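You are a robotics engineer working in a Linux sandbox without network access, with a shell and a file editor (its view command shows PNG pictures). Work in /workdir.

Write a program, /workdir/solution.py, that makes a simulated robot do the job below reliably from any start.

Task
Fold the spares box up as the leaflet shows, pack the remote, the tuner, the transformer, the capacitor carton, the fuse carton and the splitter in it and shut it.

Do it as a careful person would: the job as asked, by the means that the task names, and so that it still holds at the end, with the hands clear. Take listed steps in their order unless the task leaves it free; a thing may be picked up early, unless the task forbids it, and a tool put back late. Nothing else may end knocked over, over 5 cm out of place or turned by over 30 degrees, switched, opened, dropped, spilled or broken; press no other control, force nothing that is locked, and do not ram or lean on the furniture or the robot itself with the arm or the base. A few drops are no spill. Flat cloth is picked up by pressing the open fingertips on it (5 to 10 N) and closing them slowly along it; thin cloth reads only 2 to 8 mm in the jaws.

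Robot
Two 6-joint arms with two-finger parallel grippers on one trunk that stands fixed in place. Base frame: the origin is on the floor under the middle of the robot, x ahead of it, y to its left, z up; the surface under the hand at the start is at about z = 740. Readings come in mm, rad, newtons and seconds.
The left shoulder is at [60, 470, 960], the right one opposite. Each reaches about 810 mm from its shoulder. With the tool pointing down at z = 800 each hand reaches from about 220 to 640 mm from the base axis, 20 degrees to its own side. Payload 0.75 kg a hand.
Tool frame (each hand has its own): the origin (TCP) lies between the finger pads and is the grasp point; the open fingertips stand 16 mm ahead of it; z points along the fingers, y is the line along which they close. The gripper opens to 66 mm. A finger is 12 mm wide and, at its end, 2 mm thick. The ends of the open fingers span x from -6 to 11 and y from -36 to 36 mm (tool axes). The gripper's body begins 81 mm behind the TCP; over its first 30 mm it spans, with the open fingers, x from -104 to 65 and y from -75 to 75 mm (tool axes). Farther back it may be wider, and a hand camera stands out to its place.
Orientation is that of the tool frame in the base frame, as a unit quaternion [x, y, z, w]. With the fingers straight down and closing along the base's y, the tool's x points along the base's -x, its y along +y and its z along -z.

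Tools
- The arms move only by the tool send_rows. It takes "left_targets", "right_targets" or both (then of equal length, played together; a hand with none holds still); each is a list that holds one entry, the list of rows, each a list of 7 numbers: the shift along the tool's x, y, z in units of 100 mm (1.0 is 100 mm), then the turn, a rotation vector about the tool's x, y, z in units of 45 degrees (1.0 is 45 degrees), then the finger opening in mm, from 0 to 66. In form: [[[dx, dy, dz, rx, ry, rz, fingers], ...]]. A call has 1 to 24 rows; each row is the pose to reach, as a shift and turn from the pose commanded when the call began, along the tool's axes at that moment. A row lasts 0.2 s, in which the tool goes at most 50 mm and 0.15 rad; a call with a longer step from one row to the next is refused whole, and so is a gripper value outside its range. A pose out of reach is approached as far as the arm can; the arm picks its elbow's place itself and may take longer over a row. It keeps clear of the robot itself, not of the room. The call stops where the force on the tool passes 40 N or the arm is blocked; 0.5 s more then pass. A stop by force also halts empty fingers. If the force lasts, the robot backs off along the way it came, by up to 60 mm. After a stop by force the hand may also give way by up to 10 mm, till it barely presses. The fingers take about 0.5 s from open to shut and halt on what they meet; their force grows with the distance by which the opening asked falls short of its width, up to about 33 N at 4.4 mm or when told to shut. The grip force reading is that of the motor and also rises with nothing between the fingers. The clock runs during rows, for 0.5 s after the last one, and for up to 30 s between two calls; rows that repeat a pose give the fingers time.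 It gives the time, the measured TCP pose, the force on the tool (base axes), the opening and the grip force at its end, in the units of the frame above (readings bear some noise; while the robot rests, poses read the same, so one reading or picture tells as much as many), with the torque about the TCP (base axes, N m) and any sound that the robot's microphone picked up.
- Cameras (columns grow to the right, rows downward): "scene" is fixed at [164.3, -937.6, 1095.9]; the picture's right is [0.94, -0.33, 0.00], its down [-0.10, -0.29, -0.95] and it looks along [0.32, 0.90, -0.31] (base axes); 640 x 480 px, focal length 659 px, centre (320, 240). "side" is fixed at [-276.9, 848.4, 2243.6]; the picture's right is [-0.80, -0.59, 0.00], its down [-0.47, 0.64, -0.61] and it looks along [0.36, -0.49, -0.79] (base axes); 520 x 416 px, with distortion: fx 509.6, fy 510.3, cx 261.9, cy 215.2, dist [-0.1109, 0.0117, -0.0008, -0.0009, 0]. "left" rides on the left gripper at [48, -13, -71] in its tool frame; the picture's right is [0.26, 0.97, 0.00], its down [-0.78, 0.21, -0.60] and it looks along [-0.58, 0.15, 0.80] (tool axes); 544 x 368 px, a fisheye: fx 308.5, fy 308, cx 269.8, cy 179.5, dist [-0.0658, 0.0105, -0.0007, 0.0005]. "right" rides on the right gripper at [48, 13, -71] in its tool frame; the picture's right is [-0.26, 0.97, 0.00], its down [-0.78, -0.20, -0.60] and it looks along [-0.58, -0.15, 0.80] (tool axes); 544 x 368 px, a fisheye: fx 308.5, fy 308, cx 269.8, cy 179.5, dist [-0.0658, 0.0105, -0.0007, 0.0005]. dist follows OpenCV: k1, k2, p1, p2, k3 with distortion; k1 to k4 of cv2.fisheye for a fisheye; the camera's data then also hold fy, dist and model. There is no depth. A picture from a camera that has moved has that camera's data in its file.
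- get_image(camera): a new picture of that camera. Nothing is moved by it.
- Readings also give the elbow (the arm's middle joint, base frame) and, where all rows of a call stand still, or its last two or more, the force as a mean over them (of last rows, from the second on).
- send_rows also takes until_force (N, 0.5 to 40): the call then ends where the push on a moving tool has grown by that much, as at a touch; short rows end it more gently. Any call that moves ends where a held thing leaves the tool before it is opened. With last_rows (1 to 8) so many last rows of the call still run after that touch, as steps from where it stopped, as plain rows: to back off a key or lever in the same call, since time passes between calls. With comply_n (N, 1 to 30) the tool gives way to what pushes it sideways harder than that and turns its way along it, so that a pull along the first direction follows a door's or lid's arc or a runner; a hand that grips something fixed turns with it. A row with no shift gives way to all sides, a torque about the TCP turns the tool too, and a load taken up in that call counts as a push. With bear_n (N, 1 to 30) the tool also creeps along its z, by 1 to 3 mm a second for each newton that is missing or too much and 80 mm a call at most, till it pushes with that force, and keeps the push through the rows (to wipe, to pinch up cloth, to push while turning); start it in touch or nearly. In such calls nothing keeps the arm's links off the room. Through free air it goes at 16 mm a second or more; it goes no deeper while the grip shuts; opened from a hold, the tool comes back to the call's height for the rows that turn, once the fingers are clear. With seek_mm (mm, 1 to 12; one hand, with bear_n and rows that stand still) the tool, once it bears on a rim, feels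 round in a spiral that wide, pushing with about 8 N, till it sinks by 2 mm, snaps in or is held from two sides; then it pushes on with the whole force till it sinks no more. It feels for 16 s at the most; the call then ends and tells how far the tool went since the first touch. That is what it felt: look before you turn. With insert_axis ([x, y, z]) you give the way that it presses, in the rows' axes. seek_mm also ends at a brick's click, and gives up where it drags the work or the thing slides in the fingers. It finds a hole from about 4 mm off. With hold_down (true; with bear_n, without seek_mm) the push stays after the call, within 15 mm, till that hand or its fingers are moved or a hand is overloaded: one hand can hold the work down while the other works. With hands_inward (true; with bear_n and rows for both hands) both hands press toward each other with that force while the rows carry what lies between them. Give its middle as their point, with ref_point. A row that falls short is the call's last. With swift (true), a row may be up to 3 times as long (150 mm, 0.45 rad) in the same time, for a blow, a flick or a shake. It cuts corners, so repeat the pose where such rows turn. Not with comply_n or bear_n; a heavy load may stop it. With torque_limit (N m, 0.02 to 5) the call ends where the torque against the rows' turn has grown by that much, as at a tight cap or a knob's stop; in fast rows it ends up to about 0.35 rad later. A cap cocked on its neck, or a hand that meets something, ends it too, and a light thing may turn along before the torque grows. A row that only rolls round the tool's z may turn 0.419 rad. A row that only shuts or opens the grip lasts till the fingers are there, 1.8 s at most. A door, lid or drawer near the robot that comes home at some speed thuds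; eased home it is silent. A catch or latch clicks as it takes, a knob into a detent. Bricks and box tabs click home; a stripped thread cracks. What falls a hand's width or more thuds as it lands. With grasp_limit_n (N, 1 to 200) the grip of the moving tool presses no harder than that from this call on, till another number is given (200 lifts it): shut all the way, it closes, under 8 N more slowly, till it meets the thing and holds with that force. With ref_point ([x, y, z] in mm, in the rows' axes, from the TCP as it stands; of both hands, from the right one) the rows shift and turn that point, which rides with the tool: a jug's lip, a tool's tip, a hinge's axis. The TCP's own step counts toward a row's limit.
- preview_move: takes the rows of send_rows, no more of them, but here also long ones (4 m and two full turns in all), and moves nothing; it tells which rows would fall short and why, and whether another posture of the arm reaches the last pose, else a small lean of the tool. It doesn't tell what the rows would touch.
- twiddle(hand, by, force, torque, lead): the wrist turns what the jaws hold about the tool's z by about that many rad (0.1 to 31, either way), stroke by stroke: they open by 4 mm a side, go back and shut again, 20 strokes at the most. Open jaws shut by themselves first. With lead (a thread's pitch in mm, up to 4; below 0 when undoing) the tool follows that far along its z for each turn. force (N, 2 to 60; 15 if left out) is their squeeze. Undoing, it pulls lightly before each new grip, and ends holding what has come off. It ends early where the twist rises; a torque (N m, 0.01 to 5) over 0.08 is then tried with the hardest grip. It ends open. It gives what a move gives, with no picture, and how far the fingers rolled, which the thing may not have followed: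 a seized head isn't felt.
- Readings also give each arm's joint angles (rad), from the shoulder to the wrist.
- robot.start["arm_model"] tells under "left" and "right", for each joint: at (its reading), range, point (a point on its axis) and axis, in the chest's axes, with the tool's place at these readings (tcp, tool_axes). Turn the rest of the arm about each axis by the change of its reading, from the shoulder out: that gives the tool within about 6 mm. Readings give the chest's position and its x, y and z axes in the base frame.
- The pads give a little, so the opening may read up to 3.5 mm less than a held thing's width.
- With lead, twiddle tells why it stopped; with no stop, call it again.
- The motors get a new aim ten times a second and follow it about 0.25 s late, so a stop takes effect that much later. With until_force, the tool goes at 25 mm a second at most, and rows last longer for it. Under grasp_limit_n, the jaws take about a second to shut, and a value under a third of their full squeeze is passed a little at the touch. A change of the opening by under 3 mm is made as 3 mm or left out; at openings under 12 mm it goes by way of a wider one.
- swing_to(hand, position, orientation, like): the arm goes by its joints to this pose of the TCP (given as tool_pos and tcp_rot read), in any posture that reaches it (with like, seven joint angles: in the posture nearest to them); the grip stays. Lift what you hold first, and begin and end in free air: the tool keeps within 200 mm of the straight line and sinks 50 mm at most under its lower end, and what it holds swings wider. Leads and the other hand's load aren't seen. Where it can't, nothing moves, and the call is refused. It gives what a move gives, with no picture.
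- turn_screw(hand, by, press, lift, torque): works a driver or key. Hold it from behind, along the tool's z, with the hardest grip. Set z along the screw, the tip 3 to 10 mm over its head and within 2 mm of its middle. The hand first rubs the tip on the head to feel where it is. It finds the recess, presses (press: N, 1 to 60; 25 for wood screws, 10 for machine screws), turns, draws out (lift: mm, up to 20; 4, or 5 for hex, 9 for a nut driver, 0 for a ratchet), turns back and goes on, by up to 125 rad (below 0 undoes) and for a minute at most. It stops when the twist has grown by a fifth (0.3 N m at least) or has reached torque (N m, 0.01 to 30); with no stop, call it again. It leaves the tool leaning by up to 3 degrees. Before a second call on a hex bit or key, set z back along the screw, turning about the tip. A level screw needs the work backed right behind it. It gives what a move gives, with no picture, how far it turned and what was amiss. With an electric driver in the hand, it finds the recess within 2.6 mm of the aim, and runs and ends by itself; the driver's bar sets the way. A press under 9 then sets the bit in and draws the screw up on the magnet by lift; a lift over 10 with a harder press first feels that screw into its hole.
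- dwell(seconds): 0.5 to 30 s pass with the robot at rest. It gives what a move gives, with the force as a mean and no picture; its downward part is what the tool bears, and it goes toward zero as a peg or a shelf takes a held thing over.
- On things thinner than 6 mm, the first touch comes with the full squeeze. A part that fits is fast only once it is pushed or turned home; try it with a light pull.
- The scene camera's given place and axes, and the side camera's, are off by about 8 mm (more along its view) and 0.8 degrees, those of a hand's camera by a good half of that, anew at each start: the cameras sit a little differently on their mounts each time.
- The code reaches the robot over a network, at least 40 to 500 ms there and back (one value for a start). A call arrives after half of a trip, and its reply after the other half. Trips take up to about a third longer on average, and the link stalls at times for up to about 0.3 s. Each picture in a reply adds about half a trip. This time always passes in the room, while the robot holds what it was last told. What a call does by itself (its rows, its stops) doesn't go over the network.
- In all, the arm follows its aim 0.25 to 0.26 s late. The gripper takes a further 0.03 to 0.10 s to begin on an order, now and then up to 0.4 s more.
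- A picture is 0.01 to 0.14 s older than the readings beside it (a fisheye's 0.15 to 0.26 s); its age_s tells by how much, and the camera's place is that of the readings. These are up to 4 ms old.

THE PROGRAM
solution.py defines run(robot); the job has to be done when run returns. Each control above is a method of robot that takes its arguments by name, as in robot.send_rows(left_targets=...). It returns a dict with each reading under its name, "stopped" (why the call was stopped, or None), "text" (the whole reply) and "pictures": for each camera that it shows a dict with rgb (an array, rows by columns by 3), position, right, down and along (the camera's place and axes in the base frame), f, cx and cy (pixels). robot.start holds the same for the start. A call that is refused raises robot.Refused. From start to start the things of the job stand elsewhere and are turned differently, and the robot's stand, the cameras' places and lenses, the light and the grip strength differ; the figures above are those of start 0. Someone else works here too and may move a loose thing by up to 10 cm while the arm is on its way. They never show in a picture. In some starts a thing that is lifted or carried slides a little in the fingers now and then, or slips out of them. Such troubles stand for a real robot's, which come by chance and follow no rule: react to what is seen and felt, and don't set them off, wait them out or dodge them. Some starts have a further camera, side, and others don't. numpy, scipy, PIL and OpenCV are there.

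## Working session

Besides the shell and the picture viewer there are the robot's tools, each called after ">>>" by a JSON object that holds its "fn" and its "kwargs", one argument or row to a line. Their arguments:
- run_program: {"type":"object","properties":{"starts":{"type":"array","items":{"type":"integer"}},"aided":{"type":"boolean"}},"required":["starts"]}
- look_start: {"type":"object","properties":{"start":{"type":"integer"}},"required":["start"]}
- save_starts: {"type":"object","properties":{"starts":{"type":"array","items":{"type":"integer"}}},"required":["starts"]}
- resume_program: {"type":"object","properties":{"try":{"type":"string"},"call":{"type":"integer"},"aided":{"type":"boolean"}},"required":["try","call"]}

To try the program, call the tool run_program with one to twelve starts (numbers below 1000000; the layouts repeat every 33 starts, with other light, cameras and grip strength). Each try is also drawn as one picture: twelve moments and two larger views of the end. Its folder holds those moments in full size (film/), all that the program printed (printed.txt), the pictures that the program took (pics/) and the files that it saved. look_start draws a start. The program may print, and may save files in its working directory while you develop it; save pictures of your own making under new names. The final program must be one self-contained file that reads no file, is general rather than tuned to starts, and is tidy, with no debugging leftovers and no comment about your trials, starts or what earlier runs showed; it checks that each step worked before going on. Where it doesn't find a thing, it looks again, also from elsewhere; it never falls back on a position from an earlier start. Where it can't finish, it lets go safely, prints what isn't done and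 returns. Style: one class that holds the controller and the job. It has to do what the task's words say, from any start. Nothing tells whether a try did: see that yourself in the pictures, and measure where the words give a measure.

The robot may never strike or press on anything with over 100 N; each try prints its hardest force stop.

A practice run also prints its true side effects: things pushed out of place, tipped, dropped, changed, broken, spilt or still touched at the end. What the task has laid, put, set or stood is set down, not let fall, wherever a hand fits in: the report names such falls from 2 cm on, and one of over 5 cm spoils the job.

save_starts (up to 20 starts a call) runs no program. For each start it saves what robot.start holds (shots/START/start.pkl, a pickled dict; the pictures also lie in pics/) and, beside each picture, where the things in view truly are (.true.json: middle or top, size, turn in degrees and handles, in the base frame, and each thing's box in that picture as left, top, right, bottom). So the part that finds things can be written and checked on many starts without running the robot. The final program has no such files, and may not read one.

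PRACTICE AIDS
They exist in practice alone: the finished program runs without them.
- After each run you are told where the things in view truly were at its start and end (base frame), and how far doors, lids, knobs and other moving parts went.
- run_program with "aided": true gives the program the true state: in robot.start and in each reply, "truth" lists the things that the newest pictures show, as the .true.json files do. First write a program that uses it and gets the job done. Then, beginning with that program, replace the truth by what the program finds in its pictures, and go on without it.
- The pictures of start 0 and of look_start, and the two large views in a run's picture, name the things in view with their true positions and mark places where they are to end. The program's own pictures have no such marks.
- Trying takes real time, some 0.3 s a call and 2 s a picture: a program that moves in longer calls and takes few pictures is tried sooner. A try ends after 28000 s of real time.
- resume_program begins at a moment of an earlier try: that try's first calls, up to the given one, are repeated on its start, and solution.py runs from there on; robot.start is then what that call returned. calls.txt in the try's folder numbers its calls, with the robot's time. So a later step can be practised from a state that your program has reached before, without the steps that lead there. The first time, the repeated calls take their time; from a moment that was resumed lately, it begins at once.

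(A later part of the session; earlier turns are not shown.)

View /workdir/v/m.png

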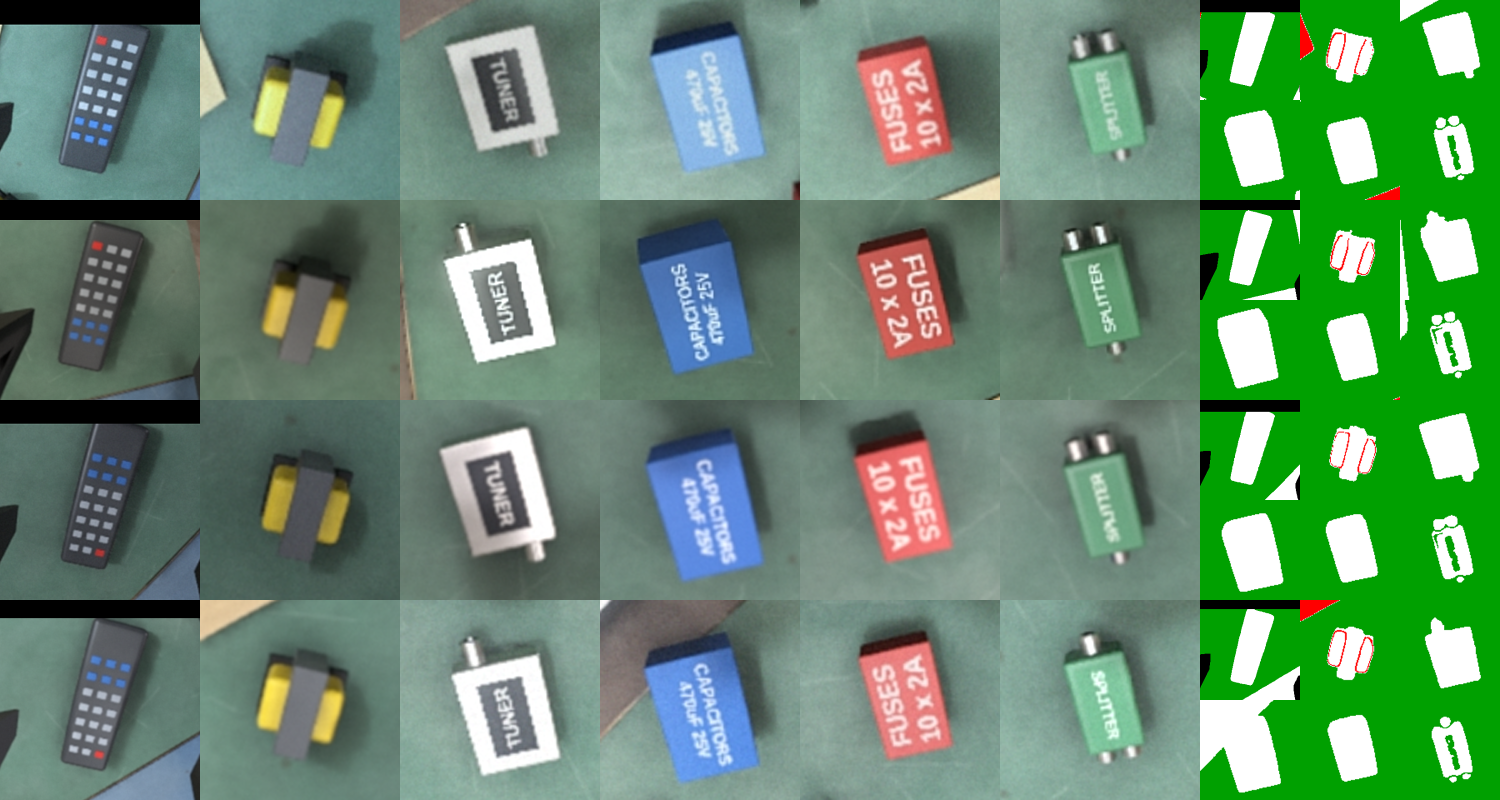

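```bash
cd /workdir && ls && cat build && cat src/a_head.py
```

```text
__pycache__
build
cal0.py
cal1.pkl
cal1.py
cal2.py
cal3.pkl
cal3.py
cal4.py
cam.py
cams.pkl
col.py
collect44.py
crop.py
dP.npy
dP4.npy
design.py
dev.py
dev2.py
dry.py
dryrun.py
fing.py
fit0.py
job.py
kin.py
kp0.py
lag0.py
lag1.py
lag2.py
lag3.py
lay.py
leaf.py
leaf2.py
lf
lg
load.py
mask_left.npy
mask_right.npy
mont.py
ops.py
ops2.py
ov.py
parts.py
pics
plat.py
qerr.py
runs
shots
solution.py
src
st
start0
t_cal.py
t_it.py
t_map.py
top.py
v
wrap.py
#!/bin/bash
cd /workdir; cat src/[a-z]_*.py > job.py
"""Folds the spares box from its flat blank, packs the six spares in it and shuts it.

Lengths are in mm, forces in N, joint angles in rad and all other angles in degrees. The box frame has its origin on
the mat under the middle of the base, X across the box (away from the robot) and Y toward the lid.
"""
from collections import namedtuple

import cv2
import numpy as np
from scipy.spatial.transform import Rotation

X, Y, Z = np.eye(3)
TABLE = 740.0
SIDE = {'left': 1, 'right': -1}
OTHER = {'left': 'right', 'right': 'left'}


# ---------------------------------------------------------------- vectors and turns

def sin(angle):
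    return np.sin(np.radians(angle))


def cos(angle):
    return np.cos(np.radians(angle))


def unit(v):
    return v / (np.linalg.norm(v, axis=-1, keepdims=True) + 1e-12)


def turned(rotvec):
    return cv2.Rodrigues(np.asarray(rotvec, float))[0]


def rot(axis, angle):
    return turned(axis * np.radians(angle))


def rotvec(matrix):
    return Rotation.from_matrix(matrix).as_rotvec()


def axes(z, y):
    """Tool axes with the fingers along z, closing along y."""
    z = unit(z)
    y = unit(y - z * (y @ z))
    return np.c_[np.cross(y, z), y, z]


def down(hand, heading=0, inward=0, ahead=0):
    """Tool axes with the fingers down. The camera looks ahead at heading 0 and toward the other arm at 90; the
    fingers lean toward the other arm by inward and away from the robot by ahead."""
    return rot(Y, -ahead) @ rot(X, -SIDE[hand] * inward) @ rot(Z, -SIDE[hand] * heading) @ rot(Y, 180)


# ---------------------------------------------------------------- arms

UPPER_ARM, FOREARM, HAND, CRANK = np.hypot(300, 60), 300.0, 199.6, np.arctan2(60, 300)
JOINT_LOW = np.array([-3.05, -1.81, 0.25, -3.05, -1.83, -3.05])
JOINT_HIGH = np.array([3.05, 1.22, 3.1, 3.05, 2.19, 3.05])
STIFFNESS = np.array([92, 300, 190, 55, 100, 15]) * 1e3
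# Expected errors of an arm: joint zeros, shift and tilt of its foot, shift and tilt of its camera.
ARM_SPREAD = np.repeat([0.02, 0.01, 0.01, 0.05, 0.05, 0.05, 6, 0.006, 3, 0.005], [1] * 6 + [3] * 4)
TIP, TIP_OUTER, TIP_INNER = (4.4, 0, 16), (9.3, 0, 16), (-0.5, 0, 16)

# A waypoint: the tool point `at` is at p with axes R and the given opening, and pushes with `push`.
Way = namedtuple('Way', 'p R grip push at', defaults=(66, np.zeros(3), np.zeros(3)))


def shoulder(hand):
    return np.array([60, 470 * SIDE[hand], 960.0])


def forward(hand, q):
    """Place and axes of the tool, and a point on and the direction of each joint's axis."""
    s = -SIDE[hand]
    swing = turned(Z * s * q[0])
    fore = swing @ turned(Y * (q[1] + q[2]))
    twist = fore @ turned(Z * s * q[3])
    R = twist @ turned(Y * q[4]) @ turned(Z * s * q[5])
    elbow = shoulder(hand) + swing @ turned(Y * (q[1] + CRANK))[:, 2] * UPPER_ARM
    wrist = elbow + fore[:, 2] * FOREARM
    pivots = np.array([shoulder(hand)] * 2 + [elbow] + [wrist] * 3)
    return wrist + R[:, 2] * HAND, R, pivots, np.array(
        [s * Z, swing[:, 1], swing[:, 1], s * fore[:, 2], twist[:, 1], s * R[:, 2]])


def inverse(hand, p, R):
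    """Joint angles for a tool pose, or None where it is out of reach."""
    s = -SIDE[hand]
    w = p - R[:, 2] * HAND - shoulder(hand)
    bend = (w @ w - UPPER_ARM ** 2 - FOREARM ** 2) / (2 * UPPER_ARM * FOREARM)
    if abs(bend) > 1:
        return None
    swing, bend = np.arctan2(w[1], w[0]), np.arccos(bend)
    lift = np.arctan2(np.hypot(*w[:2]), w[2]) - np.arctan2(FOREARM * np.sin(bend), UPPER_ARM + FOREARM * np.cos(bend))
    M = (turned(Z * swing) @ turned(Y * (lift + bend))).T @ R
    q = np.array([s * swing, lift - CRANK, bend + CRANK, s * np.arctan2(M[1, 2], M[0, 2]),
                  np.arccos(np.clip(M[2, 2], -1, 1)), s * np.arctan2(M[2, 1], -M[2, 0])])
    return q if (q > JOINT_LOW).all() and (q < JOINT_HIGH).all() else None


def lead(hand, q, sense, push):
    """How far the joints' aims must lead q against gravity, friction (in the sense of motion) and a push."""
    p, _, pivots, directions = forward(hand, q)
    upper, fore, tool = np.diff([*pivots[1:4], p], axis=0) @ np.cross(directions[1], Z) / 300
    load1, load2 = upper + 0.65 * fore + 0.2 * tool, fore + 0.3 * tool
    sag = np.array([0, 18.8 * load1, 5.5 * load2, 0, 8.6 * tool, 0])
    friction = np.array([4.0, 2.6 + 8.0 * abs(load1), 4.0 + 3.8 * abs(load2), 2.6, 1.2, 5.0])
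    return (friction * sense - sag) / 1e3 + np.cross(directions, p - pivots) @ push / STIFFNESS


def true_pose(hand, q, errors):
    p, R = forward(hand, q + errors[:6])[:2]
    tilt = turned(errors[9:12])
    return shoulder(hand) + errors[6:9] + tilt @ (p - shoulder(hand)), tilt @ R


def project(view, points, eye, R):
    """Pixels of points in a hand's fisheye camera."""
    local = (points - eye) @ R
    radius = np.hypot(local[..., 0], local[..., 1]) + 1e-9
    t = np.arctan2(radius, local[..., 2])
    scale = t * np.polyval([*view.lens['dist'][::-1], 1], np.minimum(t * t, 2)) / radius
    return local[..., :2] * scale[..., None] * [view.lens['f'], view.lens['fy']] + [view.lens['cx'], view.lens['cy']]


def pick(image, pixels, smooth=False):
    """Values of an image at pixels, 0 outside it."""
    grid = np.float32(pixels if pixels.ndim == 3 else pixels[None])
    values = cv2.remap(image, grid, None, cv2.INTER_LINEAR if smooth else cv2.INTER_NEAREST)
    return values if pixels.ndim == 3 else values[0]


# A picture with the joint angles it was taken at, its colours relative to the mat's and what each pixel shows.
View = namedtuple('View', 'hand q lens rgb tint edge kind')
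UNSEEN, MAT, CARDBOARD, THING = range(4)


# ---------------------------------------------------------------- the box

CARD = 2.6
NAME = {-1: 'near', 1: 'far'}


def mirrored(corners):
    return corners + [(-x, y) for x, y in corners[::-1]]


def panels():
    """Each panel of the flat blank: parent, direction away from its hinge, the hinge's distance and the outline."""
    table = {
        'base': (None, Y, 0, mirrored([(116.5, -91.6), (116.5, 91.6)])),
        'front wall': ('base', -Y, 91.6, mirrored([(117.5, -91.6), (117.5, -139.7)])),
        'wall top': ('front wall', -Y, 139.7, mirrored([(114.2, -139.7), (114, -146.3)])),
        'inner wall': ('wall top', -Y, 146.3, mirrored(
            [(114, -146.3), (111.2, -191.2), (82.3, -191.2), (80.7, -194.2), (49, -194.2), (47.3, -191.2)])),
        'back wall': ('base', Y, 91.6, mirrored([(116.8, 91.6), (116.8, 139.6)])),
        'lid': ('back wall', Y, 139.6, mirrored([(112.5, 139.6), (112.5, 312.5)])),
        'flap': ('lid', Y, 312.5, mirrored([(107.7, 312.5), (96.3, 352.3)]))}
    for sx, name in NAME.items():
        for part, parent, away, hinge, corners in (
                ('side', 'base', sx * X, 116.5, [(116.5, -88.3), (164.5, -88.3), (164.5, 88.3), (116.5, 88.3)]),
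                ('front ear', name + ' side', -Y, 88.3,
                 [(120, -88.3), (120, -147.2), (152.7, -147.2), (162.7, -127.3), (162.7, -88.3)]),
                ('back ear', name + ' side', Y, 88.3,
                 [(119.5, 88.3), (119.5, 144.2), (153, 144.2), (162.7, 124.3), (162.7, 88.3)]),
                ('wing', 'lid', sx * X, 112, [(112.5, 145.7), (119, 147.3), (128.3, 152.7), (136.3, 161.7),
                                              (144.7, 175), (152.3, 190), (152.3, 290.3), (112.5, 306)])):
            table[f'{name} {part}'] = (parent, away, hinge, [(sx * x, y) for x, y in corners])
    return table


def rim_points():
    """Points round all panels of the flat blank: place, outward normal, panel, and whether clear of a corner."""
    rows = []
    for panel, (*_, corners) in enumerate(PANELS.values()):
        corners = np.c_[corners, np.full(len(corners), CARD / 2)]
        sense = np.sign(cv2.contourArea(np.float32(corners[:, :2]), True))
        for a, b in zip(corners, np.roll(corners, -1, 0)):
            for k, p in enumerate(np.linspace(a, b, int(np.linalg.norm(b - a) / 5) + 1, endpoint=False)):
                rows.append((p, sense * np.cross(unit(b - a), Z), panel, k > 0))
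    return map(np.array, zip(*rows))


PANELS = panels()
RIM, RIM_NORMAL, RIM_PANEL, RIM_PLAIN = rim_points()
# The state: both arms' errors, the box's x, y and turn, and the angle of each hinge.
ARM = {'left': slice(0, 18), 'right': slice(18, 36)}
POSE = slice(36, 39)
HINGE = {name: 39 + k for k, name in enumerate(list(PANELS)[1:])}
STATE_SIZE = 39 + len(HINGE)


def folded_rim(state):
    """The rim's points in the base frame, with their outward normals and their panels' normals."""
    x, y, turn = state[POSE]
    frames = {'base': (rot(Z, turn), np.array([x, y, TABLE]))}
    for name, index in HINGE.items():
        parent, away, distance, _ = PANELS[name]
        R, origin = frames[parent]
        hinge, fold = away * distance + Z * CARD / 2, rot(np.cross(away, Z), state[index])
        frames[name] = R @ fold, origin + R @ (hinge - fold @ hinge)
    R, origin = (np.array(column)[RIM_PANEL] for column in zip(*frames.values()))
    return np.einsum('nij,nj->ni', R, RIM) + origin, np.einsum('nij,nj->ni', R, RIM_NORMAL), R[:, :, 2]
```

```bash
cd /workdir && cat src/b_motion.py src/c_vision.py
```

```text
# Looks for the first survey: x, distance from the middle, z, and heading, inward and ahead as in down().
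SURVEY = [(330, 200, 1000, 0, 10, -10), (310, 150, 930, -30, 40, 0), (490, 470, 1010, -75, 35, 15),
          (430, 460, 1050, -15, 15, -15), (280, 500, 1010, 50, -20, -15), (490, 490, 1040, 115, -20, 0),
          (400, 210, 920, 165, -15, 20), (450, -10, 900, 105, 40, -5), (310, 130, 890, 20, -5, -5)]


class Job:
    """The controller of both arms, what they have seen, and the job."""

    def __init__(self, robot):
        self.robot = robot
        self.state = np.zeros(STATE_SIZE)
        self.state[POSE] = 390, -100, 0
        self.read(robot.start)
        self.aim, self.command, self.sense, self.mount, self.fingers = {}, {}, {}, {}, {}
        for hand in SIDE:
            p, R = self.reading[hand]
            lens = robot.start['pictures'][hand]
            self.mount[hand] = (R.T @ (lens['position'] - p),
                                turned(rotvec(R.T @ np.c_[lens['right'], lens['down'], lens['along']])))
            self.sense[hand] = np.zeros(6)
            self.command[hand] = p + [2, 0, 9], down(hand)
            self.aim[hand] = Way(p, R)

    # ------------------------------------------------------------ moving

    def read(self, reply):
        self.reply = reply
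        self.joints = {hand: np.delete(reply[hand + '_joint angles'], 2) for hand in SIDE}
        self.reading = {hand: (np.array(reply[hand + '_tool_pos']),
                               Rotation.from_quat(reply[hand + '_tcp_rot']).as_matrix()) for hand in SIDE}

    def wait(self, seconds):
        self.read(self.robot.dwell(seconds=seconds))

    def pose(self, hand):
        return true_pose(hand, self.joints[hand], self.state[ARM[hand]])

    def solve(self, hand, way):
        """Joint readings at which the hand truly is at the waypoint, or None where it is out of reach."""
        errors = self.state[ARM[hand]]
        tilt = turned(errors[9:12]).T
        p = shoulder(hand) + tilt @ (way.p - way.R @ way.at - shoulder(hand) - errors[6:9])
        q = inverse(hand, p, tilt @ way.R)
        return None if q is None else q - errors[:6]

    def joints_for(self, hand, way):
        q = self.solve(hand, way)
        if q is None:
            raise RuntimeError(f'the {hand} hand cannot reach {way.p.round()}')
        return q

    def samples(self, paths, speed, turn):
        """The waypoints of both hands, cut into steps of one row: for each row, hand -> waypoint."""
        rows = [{hand: self.aim[hand] for hand in paths}]
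        for i in range(max(map(len, paths.values()))):
            legs = {}
            for hand, path in paths.items():
                a, b = rows[-1][hand], path[min(i, len(path) - 1)]
                legs[hand] = a._replace(p=a.p + a.R @ np.subtract(b.at, a.at)), b, rotvec(a.R.T @ b.R)
            count = max(max(np.linalg.norm(b.p - a.p) / speed, np.degrees(np.linalg.norm(spin)) / turn)
                        for a, b, spin in legs.values())
            for u in np.linspace(0, 1, int(count) + 2)[1:]:
                rows.append({hand: b._replace(p=a.p + (b.p - a.p) * u, R=a.R @ turned(spin * u),
                                              push=a.push + (b.push - a.push) * u)
                             for hand, (a, b, spin) in legs.items()})
        return rows[1:]

    def commands(self, rows):
        """For each row, hand -> pose to command, waypoint and the joints' lead; too long steps are split."""
        last = {hand: (self.command[hand], self.joints_for(hand, self.aim[hand])) for hand in rows[0]}
        for row in rows:
            legs = {}
            for hand, way in row.items():
                (p0, R0), q0 = last[hand]
                q = self.joints_for(hand, way)
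                self.sense[hand] = np.clip(self.sense[hand] + (q - q0) / 0.001, -1, 1)
                ahead = lead(hand, q, self.sense[hand], way.push)
                p, R = forward(hand, q + ahead)[:2]
                legs[hand], last[hand] = (p0, R0, p - p0, rotvec(R0.T @ R), ahead), ((p, R), q)
            count = max(max(np.linalg.norm(leg[2]) / 48, np.linalg.norm(leg[3]) / 0.145) for leg in legs.values())
            for u in np.linspace(0, 1, int(count) + 2)[1:]:
                yield {hand: ((p0 + shift * u, R0 @ turned(spin * u)), row[hand], ahead)
                       for hand, (p0, R0, shift, spin, ahead) in legs.items()}

    def move(self, paths, speed=25, turn=6.5, hold=0, trim=False):
        """Plays hand -> waypoint(s) together at up to speed and turn per row, then stays for hold rows.
        With trim the hands end in free air, and what they are off by is made up for from then on."""
        paths = {hand: path if isinstance(path, list) else [path] for hand, path in paths.items()}
        rows = self.samples(paths, speed, turn)
        rows = list(self.commands(rows + rows[-1:] * hold))
        for first in range(0, len(rows), 24):
            batch, targets = rows[first:first + 24], {}
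            for hand in paths:
                p0, R0 = self.command[hand]
                targets[hand + '_targets'] = [[
                    np.r_[R0.T @ (p - p0) / 100, rotvec(R0.T @ R) / (np.pi / 4), way.grip].tolist()
                    for (p, R), way, _ in (row[hand] for row in batch)]]
            self.read(self.robot.send_rows(**targets))
            for hand in paths:
                self.command[hand], self.aim[hand], ahead = batch[-1][hand]
                if self.reply['stopped'] or any(key.startswith(hand + ' hand out of reach') for key in self.reply):
                    self.command[hand] = self.reading[hand]
                    self.aim[hand] = Way(*self.pose(hand), self.aim[hand].grip)
                elif trim and first + 24 >= len(rows):
                    self.command[hand] = forward(hand, self.joints[hand] + ahead)[:2]
            if self.reply['stopped']:
                raise RuntimeError(self.reply['stopped'])

    def travel(self, goals, speed=42, **options):
        """Goes through free air: the tool on a straight line, turning as it does when the joints go straight."""
        ends = {hand: [self.joints_for(hand, way) for way in (self.aim[hand], goal)] for hand, goal in goals.items()}
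        shares = np.linspace(0, 1, int(max(abs(b - a).max() for a, b in ends.values()) / 0.12) + 2)[1:-1]
        paths = {}
        for hand, (a, b) in ends.items():
            errors, paths[hand] = self.state[ARM[hand]], []
            first, last = true_pose(hand, a, errors)[0], true_pose(hand, b, errors)[0]
            for u in shares:
                swung = Way(*true_pose(hand, a + (b - a) * u, errors), goals[hand].grip)
                straight = swung._replace(p=first + (last - first) * u)
                q = self.solve(hand, straight)
                paths[hand].append(straight if q is not None and q[4] > 0.25 else swung)
            paths[hand].append(goals[hand])
        self.move(paths, speed, 8, **options)

    def rest(self, *hands):
        self.travel({hand: Way(np.array([330, 400 * SIDE[hand], 1030.0]), down(hand, 20)) for hand in hands})

    # ------------------------------------------------------------ seeing the box

    def snap(self, hand):
        return self.robot.get_image(camera=hand)['pictures'][hand]

    def view(self, hand, q, picture):
        """Sorts a picture's pixels by their colour relative to the mat's."""
        rgb = cv2.GaussianBlur(np.float32(picture['rgb']), (0, 0), 0.7)
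        logs = np.log(cv2.GaussianBlur(rgb, (0, 0), 0.7) + 8)
        tint = logs[..., ::2] - logs[..., 1:2]
        greenish = (np.linalg.norm(tint - [-0.21, -0.11], axis=2) < 0.12) & (rgb[..., 1] > 60)
        mat = np.median(tint[greenish], axis=0) if greenish.sum() > 500 else np.array([-0.21, -0.11])
        tint -= mat
        kind = np.full(tint.shape[:2], THING, np.uint8)
        kind[(np.linalg.norm(tint, axis=2) < 0.11) & (rgb[..., 1] > 25)] = MAT
        kind[(tint[..., 0] > 0.14) & (tint[..., 0] < 0.55) & (tint[..., 1] < -0.04) & (tint[..., 1] > -0.35)
             & (rgb[..., 0] > 45)] = CARDBOARD
        kind[self.fingers[hand]] = UNSEEN
        return View(hand, q, picture, rgb, tint, rgb[..., 0] - 0.6 * rgb[..., 1], kind)

    def camera(self, view, state=None):
        errors = (self.state if state is None else state)[ARM[view.hand]]
        p, R = true_pose(view.hand, view.q, errors)
        place, mount = self.mount[view.hand]
        return p + R @ (place + errors[12:15]), R @ turned(errors[15:]) @ mount

    def outline(self, view):
        """The rim's points that should stand out against the mat: index, offset to the face in sight, pixel and
        outward direction in the picture."""
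        camera = self.camera(view)
        middle, outward, normal = folded_rim(self.state)
        face = np.sign(((camera[0] - middle) * normal).sum(1))[:, None] * CARD / 2
        points = middle + face * normal
        pixels = project(view, points, *camera)
        along = unit(project(view, points + np.cross(outward, normal), *camera) - pixels)
        across = project(view, points + outward, *camera) - pixels
        across = unit(across - along * (across * along).sum(1, keepdims=True))
        covered = np.zeros_like(view.kind)
        for panel in range(len(PANELS)):
            cv2.fillPoly(covered, [np.int32(pixels[RIM_PANEL == panel] * 4)], 1, shift=2)
        index = np.flatnonzero(RIM_PLAIN & (pick(view.kind, pixels) != UNSEEN) & (pick(covered, pixels - 3 * across) > 0)
                               & (pick(covered, pixels + 2 * across) + pick(covered, pixels + 4 * across) == 0))
        return index, face[index], pixels[index], across[index]

    def edges(self, view, reach):
        """As outline(), with the pixels moved by up to reach to where card meets mat in the picture."""
        index, face, pixels, across = self.outline(view)
        if not len(index):
            return index, face, pixels, across
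        steps = np.arange(-reach - 4, reach + 4.1, 0.5)
        scan = pixels[:, None] + across[:, None] * steps[:, None]
        edge, kind = pick(view.edge, scan, smooth=True), pick(view.kind, scan)
        drop = (edge[:, 7:-9] - edge[:, 9:-7]) * (kind[:, 3:-13] == CARDBOARD) * (kind[:, 16:] == MAT)
        best = drop[:, 1:-1].argmax(1)
        a, b, c = (drop[np.arange(len(index)), best + k] for k in range(3))
        good = (b > 4) & (np.minimum(a, c) > 0) & (b >= np.maximum(a, c))
        offset = steps[best + 9] + 0.25 * (a - c) / np.minimum(a - 2 * b + c, -1e-6)
        return index[good], face[good], (pixels + across * offset[:, None])[good], across[good]

    def misses(self, state, views, found):
        middle, _, normal = folded_rim(state)
        return np.concatenate([
            ((project(view, middle[index] + face * normal[index], *self.camera(view, state)) - pixels) * across).sum(1)
            for view, (index, face, pixels, across) in zip(views, found)])

    def fit(self, views, spread, reaches):
        """Adjusts the state, each entry within about its spread, till the box's outline lies on the pictures' edges.
        Gives the share of the outline that is found in its place."""
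        prior, free = self.state.copy(), np.flatnonzero(spread)
        for reach in reaches:
            found = [self.edges(view, reach) for view in views]
            for _ in range(2):
                miss = self.misses(self.state, views, found)
                slopes = np.array([self.misses(self.state + step, views, found) - miss
                                   for step in np.diag(spread)[free] / 1e3]) * 1e3
                weighted = slopes / (1 + (4 * miss / reach) ** 2) / (reach / 2) ** 2
                self.state[free] -= spread[free] * np.linalg.solve(
                    weighted @ slopes.T + np.eye(len(free)), weighted @ miss + (self.state - prior)[free] / spread[free])
        return (abs(miss) < 1.5).sum() / (1 + sum(len(self.outline(view)[0]) for view in views))

    def search(self, views, width, turn):
        """Moves the box's model, by up to width and turn, to where it has most card inside and mat outside."""
        middle, outward, _ = (column[RIM_PLAIN][::6] for column in folded_rim(self.state))
        origin, shifts = np.r_[self.state[POSE][:2], 0], np.arange(-width, width + 1, 10)
        shifts = np.stack(np.meshgrid(shifts, shifts, [0]), -1).reshape(-1, 1, 3)
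        turns = np.arange(-turn, turn + 1, 4)
        scores = np.zeros((len(turns), len(shifts)))
        for view in views:
            evidence = np.float32(view.kind == CARDBOARD) - (view.kind == MAT)
            for score, angle in zip(scores, turns):
                for sign in (1, -1):
                    points = (middle - sign * 10 * outward - origin) @ rot(Z, angle).T + origin + shifts
                    score += sign * pick(evidence, project(view, points, *self.camera(view))).sum(1)
        i, k = np.unravel_index(scores.argmax(), scores.shape)
        self.state[POSE] += *shifts[k, 0, :2], turns[i]

    def survey(self):
        """Looks at the mat from all round with each hand."""
        views = []
        self.rest(*SIDE)
        for hand in SIDE:
            shots = []
            for x, y, z, *lean in SURVEY:
                self.travel({hand: Way(np.array([x, y * SIDE[hand], z], float), down(hand, *lean))}, hold=1)
                self.wait(0.5)
                shots.append((self.joints[hand], self.snap(hand)))
            self.rest(hand)
            dark = np.percentile([picture['rgb'].max(2) for _, picture in shots], 70, axis=0) < 75
            self.fingers[hand] = cv2.dilate(np.uint8(dark), np.ones((9, 9))) > 0
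            views += [self.view(hand, *shot) for shot in shots]
        return views

    def calibrate(self, views):
        """Finds the flat blank and, from its outline, the errors of both arms and their cameras."""
        spread = np.r_[ARM_SPREAD, ARM_SPREAD, 50, 50, 15, np.zeros(len(HINGE))]
        self.search(views[::len(SURVEY)], 200, 48)
        share = self.fit(views, spread, (60, 40, 25, 15, 8, 5, 3, 3))
        for hand in SIDE:
            self.aim[hand] = Way(*true_pose(hand, inverse(hand, *self.aim[hand][:2]), self.state[ARM[hand]]))
        return share
```

```bash
cd /workdir && cat ops.py
```

```text
from dev2 import *
rad=np.radians
def hand(h,lx=0,ly=0):
    """closing along X, camera toward the own shoulder; lean ly along the arm's heading, then lx toward +X"""
    return Ry(-rad(lx))@tool(90*SG[h],ly)
def outer(R,sx,g=66): return (9.3,g/2*np.sign(R[0,1]*sx),16)
TIP=(9.3,0,16)
def drag(d,x,y,yaw,F=6):
    RL,RR=hand('left',0,10),hand('right',0,10)
    def P(z,f=0): return dict(left=W([0,230,z],RL,0,[0,0,-f],TIP),right=W([0,-40,z],RR,0,[0,0,-f],TIP))
    d.run(**P(60)); d.run(**P(15),learn=True); d.run(**P(2.6,F),v=5)
    d.bo=np.array([x,y,740.]); d.bR=Rz(rad(yaw))
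    d.run(**P(2.6,F),v=8,tag='drag'); d.run(**P(70)); d.pic('scene')
def plank(d,sx,y,N,top,under=0):
    """side sx is held down, the opposite edge is lifted"""
    h,o=('right','left') if sx>0 else ('left','right'); ty={'left':30,'right':35}
    RH=hand(h,0,ty[h]); RO=hand(o,5*sx,ty[o]); a=outer(RO,-sx)
    def lift(psi,r=281,z=0,n=N,fz=0):
        T=Ry(sx*rad(psi)); return W(np.array([sx*116.5,y,1.3])+T@[-sx*r,0,z-1.3],Ry(sx*rad(psi)*.5)@RO,66,T@[sx*n,0,-fz],a)
    hold=lambda z,f=0:W([sx*137,y,z],RH,0,[0,0,-f],TIP)
    d.run(**{h:hold(70),o:lift(0,287,70,0)}); d.run(**{h:hold(15),o:lift(0,287,15,0)},learn=True)
    d.run(**{h:hold(2.6,18),o:lift(0,286,under,0,4*(under==0))},v=5,tag='down')
    d.run(**{o:[lift(0,281,under,0,4*(under==0)),lift(0,281,under,N,4*(under==0))]},v=4,tag='engage')
    up=[lift(p,z=under) for p in (0,1,3,6,*np.arange(12,top+1,6))]
    d.run(**{o:up},v=35,tag='up'); d.pic('scene',False)
    d.call('dwell',seconds=3)
    d.run(**{o:up[::-1][1:-1]+[lift(.5,287,under,0)]},v=35,tag='lower')
    d.run(**{h:hold(70),o:lift(0,290,70,0)}); d.pic('scene')
U=np.arange(0,61,1.)
def finger(g,side=0):
    """points on the long edges of one finger (side +-1 in tool y) or of both"""
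    return np.array([[x,s*y,16-u] for s in ((side,) if side else (1,-1)) for u in U for x in (-.5-.21*u,9.3+.35*u) for y in (g/2+.09*u,g/2+2.07+.42*u)])
def touch(R,P,at,tip,n,plane,up,edge):
    """shift tip (the place of tool point `at`) along n till the finger points below the edge just touch the plane"""
    Q=(P-at)@R.T+tip; m=Q@up<=edge
    return tip+n*(plane-(Q[m]@n).min())
def hold(d,h,x,y,z=2.6,F=0,ty=30): return W([x,y,z],hand(h,0,ty),0,[0,0,-F],TIP)
def bend(d,h,o,hd,path,groups,f,fmax,tol=2.5,tag='bend'):
    """path(angle, force) is followed group by group; the force adapts to the lag, the holder pushes back and tracks the box"""
    p0=d.tip(o,hd.at); bo=d.bo.copy()
    for G in groups:
        for i in range(4):
            ws=[path(t,f) for t in (G if i==0 else G[-1:])]
            hs=[W(hd.p-d.bR.T@(d.bo-bo),hd.R,hd.g,hd.F-w.F*[1,1,0],hd.at) for w in ws]
            d.run(**{h:ws,o:hs},v=10,quiet=True)
            sh_=(d.tip(o,hd.at)+d.bR.T@(d.bo-bo)-p0)*[1,1,0]; n=unit(path(G[-1],1).F)
            lag=n@(ws[-1].p+sh_-d.bR.T@(d.bo-bo)-d.tip(h,ws[-1].at)); d.bo=bo+d.bR@sh_
            d.say(d.n0+len(d.log)-1,tag,G[-1],'f %.1f lag %.1f'%(f,lag),'tip',d.tip(h,ws[-1].at),'shift',sh_,d.last['stopped'] or '')
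            k=1/(n[2]**2/1.5+(1-n[2]**2)/.45); f0=f; f=float(np.clip(f+.8*k*lag,0,fmax))
            if lag<tol or f0>=fmax: break
    return f
def side(d,sx,a0,top=150,secs=8):
    h,o=('right','left') if sx>0 else ('left','right'); y=-50*sx
    R=hand(h,-5*sx,35 if sx>0 else 20); a=outer(R,sx); P=finger(66,np.sign(a[1])); H=np.array([sx*116.5,y,1.3])
    def arc(th,f=0,gap=0):
        t=rad(th); u=np.array([sx*np.cos(t),0,np.sin(t)]); n=np.array([sx*np.sin(t),0,-np.cos(t)])
        if th<=100:
            e=H+48*u+1.3*n; dz=min(np.interp(th,[60,100],[16,11]),e[2]); p=e-[sx*(dz*np.tan(rad(10))-gap),0,dz]; N=-n if th>65 else unit(-n-np.interp(th,[20,70],[5,0])*u)
        else: p=H+37*u+1.3*n; N=unit(-n-[0,0,np.interp(th,[125,145],[0,1])])
        return W(p,R,66,N*f,a)
    out=lambda z:W([sx*171,y,z],R,66,at=a); hd=hold(d,o,0,-y*1.3,F=24)
    d.run(**{h:out(70),o:hold(d,o,0,-y*1.3,70)}); d.run(**{h:out(15),o:hold(d,o,0,-y*1.3,15)},learn=True)
    d.run(**{h:out(0),o:hd},v=5,tag='down')
    f=bend(d,h,o,hd,arc,[(a0,a0,20,30,40),(55,70),(85,95),(108,120),(135,)],6,12)
    bend(d,h,o,hd,arc,[(top,)],f+3,22,1); d.pic('scene',False)
    d.call('dwell',seconds=secs); d.pic('scene',False)
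    d.run(**{h:[arc(t) for t in (130,110,95)]+[W([sx*135,y,45],R,66,at=a),W([sx*135,y,80],R,66,at=a)],o:hold(d,o,0,-y*1.3,F=15)},v=12,tag='back')
    d.run(**{o:hold(d,o,0,-y*1.3,80)}); d.pic('scene')
def ear(d,sx,sy,top,secs=3,a0=-25):
    h='left' if sy>0 else 'right'; o='left' if sy<0 else 'right'; H=np.array([sx*116.5,sy*88.3,0]); r=46 if sy<0 else 43
    def arc(ph,f=0,gap=0,dz=0):
        R=Ry(sx*rad(np.interp(ph,[30,130],[4,-4])))@tool(SG[h]*(90-sx*.25*max(ph,0)),np.interp(ph,[0,90],[34,20]) if sx>0 else 15); a=outer(R,sx); a=(0,a[1],16); P=finger(66,np.sign(a[1]))
        t=rad(ph); u=np.array([-sx*np.sin(t),sy*np.cos(t),0]); n=np.array([sx*np.cos(t),sy*np.sin(t),0]); z=14+9*max(0,np.sin(t))
        return W(touch(R,P,a,H+r*u+[0,0,z],n,H@n+1.3+gap,np.array([0,0,1.]),40)+[0,0,dz],R,66,-n*f,a)
    hd=lambda z,F=0:hold(d,o,-sx*25,-sy*70,z,F)
    d.run(**{h:arc(a0,0,12,65),o:hd(80)}); d.run(**{h:arc(a0,0,8),o:hd(15)},learn=True,v=12); d.run(**{o:hd(2.6,18)},v=5)
    bend(d,h,o,hd(2.6,18),arc,[(a0,-15,0,15,30,45),(60,75,90,105),(120,135),(top,)],1.5,4,tag='ear'); d.pic('scene',False)
    d.call('dwell',seconds=secs)
    d.run(**{h:[arc(top-20),arc(top-45),arc(top-70),arc(top-70,0,4,60)],o:hd(2.6,15)},v=12,tag='back'); d.run(**{o:hd(80)}); d.pic('scene')
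def shift(d,x,y,yaw,F=7):
    def P(z,f=0): return dict(left=hold(d,'left',0,200,z,f,15),right=hold(d,'right',0,-40,z,f,15))
    d.run(**P(80)); d.run(**P(15),learn=True); d.run(**P(2.6,F),v=5)
    d.bo=np.array([x,y,740.]); d.bR=Rz(rad(yaw))
    d.run(**P(2.6,F),v=8,tag='drag'); d.run(**P(80)); d.pic('scene')
def pitch(d,sy,top=36,secs=3):
    """wall sy is held down, the tray is lifted by its near side"""
    h,o=('left','right') if sy<0 else ('right','left'); H=np.array([0,sy*91.6,1.3]); R=hand(h,4,38)
    def P(psi,g=0,dz=0):
        T=Rx(-sy*rad(psi)); return W(H+T@(np.array([-119,-sy*5,24])-H)+[0,0,dz],T@R,g)
    hd=lambda z,F=0:hold(d,o,20,sy*112,z,F,35)
    d.run(**{h:W(None,None,40),o:W(None,None,0)})
    d.run(**{h:P(0,40,65),o:hd(85)}); d.run(**{h:P(0,40),o:hd(15)},learn=True,v=15)
    d.run(**{h:P(0),o:hd(2.6,18)},v=5,hold=2,tag='grip')
    up=[P(p) for p in np.linspace(0,top,5)[1:]]
    d.run(**{h:up},v=15,tag='pitch'); d.pic('scene',False); d.call('dwell',seconds=secs)
    d.run(**{o:hd(85)}); d.run(**{h:up[::-1][1:]+[P(0)]},v=15); d.run(**{h:P(0,30)},hold=2); d.run(**{h:P(0,30,65)}); d.pic('scene')
def roll(d,r=30,a0=15):
    h='right'; H=np.array([0,-91.6,1.3]); hd=lambda z,F=0:hold(d,'left',0,50,z,F,35)
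    def arc(th,rho,g,ty,r,gap=0,f=0,fg=None):
        """front wall at th, rolled by rho; the inner finger touches the inner wall's outside r from its hinge"""
        R=Rx(rad(ty))@tool(0); dr=lambda a:np.array([0,-np.cos(rad(a)),np.sin(rad(a))]); u=dr(th+rho); n=dr(th+rho-90)
        c=H+48.1*dr(th)+6.6*dr(th+min(rho*.8,90))+r*u+(1.3+gap)*n
        return W(c,R,g if fg is None else fg,-n*f,(4.4,g/2+(2.07 if th+rho<180 else 0),16))
    d.run(left=hd(85),right=W([0,-215,90],Rx(rad(35))@tool(0),0)); d.run(left=hd(15),right=W([0,-205,10],None,0),learn=True)
    d.run(left=hd(2.6,24),v=5)
    d.run(right=[W([0,-178,6],None,0)]+[arc(t,5,0,35,33,2,1) for t in (25,40,55,70)],v=12,tag='raise')
    d.run(right=[arc(70+i*4,5+i,11*i,35-2*i,34,0,1+i*.6) for i in range(1,6)],v=12,tag='over'); d.pic('scene',False)
    G=lambda p:np.interp(p,[90,120,135,150],[54,46,38,29]); TY=lambda p:np.interp(p,[90,150],[25,2])
    path=lambda p,f:arc(90,p,G(p),TY(p),np.interp(p,[40,150],[35,30]),0,f); f=5
    for gr in ((15,30),(45,60),(75,90),(105,120),(135,150)):
        f=bend(d,h,'left',hd(2.6,24),path,[gr],f,14,tag='roll')
    R=tool(0); d.run(left=hd(2.6,10),right=[W([0,-81,20],R,22)],v=4,hold=2,tag='pinch')
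    d.run(right=[W([0,-82,10],R,24,[0,0,-3])],v=4,hold=2,tag='pinch'); lock(d)
def lock(d):
    hd=lambda z,F=0:hold(d,'left',0,50,z,F,35); P=lambda ty,g,y=-85,z=11,fz=0:W([0,y,z],Rx(rad(ty))@tool(0),g,[0,0,fz])
    d.run(left=hd(2.6,24),right=P(0,0),hold=3,tag='p')
    for ty in (7,-7,8,-8):
        r=d.run(right=P(ty,0),w=.04,hold=3,tag='rot')
        if 'click' in r.get('heard',''): break
    d.run(right=P(0,40),hold=3); d.run(right=P(0,40,z=90),left=hd(85)); d.pic('scene')
def nudge(d):
    RL,RR=hand('left',0,15),hand('right',0,15)
    def P(x,z,f=0): return dict(left=W([-x,30,z],RL,66,[f,0,0],outer(RL,-1)),right=W([x,-30,z],RR,66,[-f,0,0],outer(RR,1)))
    d.run(**P(140,90)); d.run(**P(140,30),learn=True); d.run(**P(116,30,3),v=6,hold=3,tag='nudge'); d.pic('scene',False)
    d.run(**P(135,30)); d.run(**P(135,90)); d.pic('scene')
def lidf(b,l):
    t=rad(b+l); return np.array([0,91.6+48*np.cos(rad(b)),1.3+48*np.sin(rad(b))]),np.array([0,np.cos(t),np.sin(t)]),np.array([0,-np.sin(t),np.cos(t)])
def raise_(d,top=48):
    b0=d.ang('back wall'); hd=lambda z,F=0:hold(d,'right',0,-10,z,F,30)
    def P(t,r=190,gap=0,f=0):
        L,u,n=lidf(min(t,90),max(t-90,0)); return W(L+r*u-(1.3+gap)*n,hand('left',0,np.interp(t,[20,60],[40,55])),0,n*f,(0,0,16))
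    e=lidf(b0,0); e=e[0]+212*e[1]; R=hand('left',0,40); z=max(e[2]-28,8)
    d.run(left=W([0,e[1]+25,e[2]+60],R,0),right=hd(85)); d.run(left=W([0,e[1]+20,z],R,0),right=hd(15),learn=True); d.run(right=hd(2.6,20),v=5)
    d.run(left=[W([0,e[1]-14,z],R,0),P(30,198,15),P(45,195,4),P(60),P(75),P(90,f=1)],v=20,tag='raise'); d.pic('scene',False)
    d.run(left=[P(t,160,f=1.5) for t in np.arange(102,90+top+1,12)],v=20,tag='raise'); d.pic('scene',False); d.call('dwell',seconds=5)
    d.run(left=[P(t,170) for t in (120,100,85,70)]+[P(65,190,30),P(65,260,50)],v=20); d.run(right=hd(85)); d.pic('scene')
def turn(d,x,y):
    R=tool(0); P=lambda z,g:W([0,-88.3,z],R,g)
    d.run(right=P(90,40)); d.run(right=P(22,40),learn=True); d.run(right=P(22,0),hold=3)
    o0,a0=d.bo.copy(),np.arctan2(d.bR[1,0],d.bR[0,0]); ws=[]
    for u in np.linspace(0,1,9)[1:]:
        T=d.bR.T@Rz(a0+(-np.pi/2-a0)*u); ws.append(W(d.bR.T@(np.array([x,y,740])-o0)*u+T@[0,-88.3,23],T@R,0))
    d.run(right=ws,v=15,w=.08,tag='turn'); d.bo=np.array([x,y,740.]); d.bR=Rz(-np.pi/2)
    d.run(right=P(22,40),hold=3); d.run(right=P(90,40)); d.pic('scene')
def sideways(sx,tilt,fwd=0):
    """turned box: hand of side sx, fingers lean toward the middle, camera outward"""
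    return Rx(rad(fwd))@tool(90+90*sx,tilt)
def hold2(sx,z,F=0): return W([sx*60,-35,z],sideways(sx,35,-10),0,[0,0,-F],TIP)
HS={-1:'left',1:'right'}
def wing(d,sx,top=115,secs=4):
    h,o=HS[sx],HS[-sx]; b,l=d.ang('back wall'),d.ang('lid'); X=np.array([sx,0,0.])
    def P(w,g,s=140,k=0):
        L,u,n=lidf(b+k,l); e=X*np.cos(rad(w))+n*np.sin(rad(w)); return W(L+s*u+112*X+24*e,np.c_[e,np.cross(-u,e),-u],g,at=(4.4,0,0))
    k=max(0,100-b-l)
    def A(g,s):
        w=P(0,g,s); w.R=Rx(rad(k))@w.R; return w
    w=A(50,200); w.p=w.p+60*X
    d.run(**{h:[W(d.tip(h)*[1,1,0]+[0,0,150],None,50),w,A(50,200)],o:hold2(-sx,90)}); d.run(**{h:A(50,140),o:hold2(-sx,15)},learn=True,v=15); d.run(**{o:hold2(-sx,2.6,18)},v=5)
    d.run(**{h:P(0,50,k=k)},v=8); d.run(**{h:P(0,0,k=k)},hold=3,tag='grip'); d.pic('scene',False)
    d.run(**{h:[P(w,0,k=k) for w in np.linspace(0,top,9)]},tag='wing'); d.pic('scene',False); d.call('dwell',seconds=secs)
    d.run(**{h:[P(w,0,k=k) for w in np.linspace(top,.58*top,4)]}); d.run(**{h:P(.58*top,24,k=k)},hold=2); d.run(**{h:P(.58*top,24,210,k)}); d.run(**{o:hold2(-sx,90)}); d.pic('scene')
def flap(d,top=105,secs=4):
    h,o='right','left'; b,l=d.ang('back wall'),d.ang('lid')
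    def P(p,g,r=26):
        L,u,n=lidf(b,l); e=u*np.cos(rad(p))+n*np.sin(rad(p)); x=np.array([1.,0,0]); return W(L+172.9*u+r*e+[55,0,0],np.c_[x,np.cross(-e,x),-e]@Ry(-rad(15)),g,at=(4.4,0,0))
    k=max(0,115-b-l)
    def A(g,r):
        w=P(0,g,r); w.R=Rx(rad(k))@w.R; return w
    w=A(60,70); w.p=w.p+[100,-40,0]
    d.run(**{h:[W(d.tip(h)*[1,1,0]+[0,0,200],None,60),w,A(60,70)],o:hold2(-1,90)}); d.run(**{h:A(60,26),o:hold2(-1,15)},learn=True,v=15); d.run(**{o:hold2(-1,2.6,18)},v=5)
    d.run(**{h:A(0,26)},hold=3,tag='grip'); d.pic('scene',False)
    d.run(**{h:[P(w,0) for w in np.linspace(k,top,8)]},tag='flap'); d.pic('scene',False); d.call('dwell',seconds=secs)
    d.run(**{h:[P(w,0) for w in np.linspace(top,.57*top,4)]}); d.run(**{h:P(.57*top,30)},hold=2); d.run(**{h:P(.57*top,30,80)}); d.run(**{o:hold2(-1,90)}); d.pic('scene')
```

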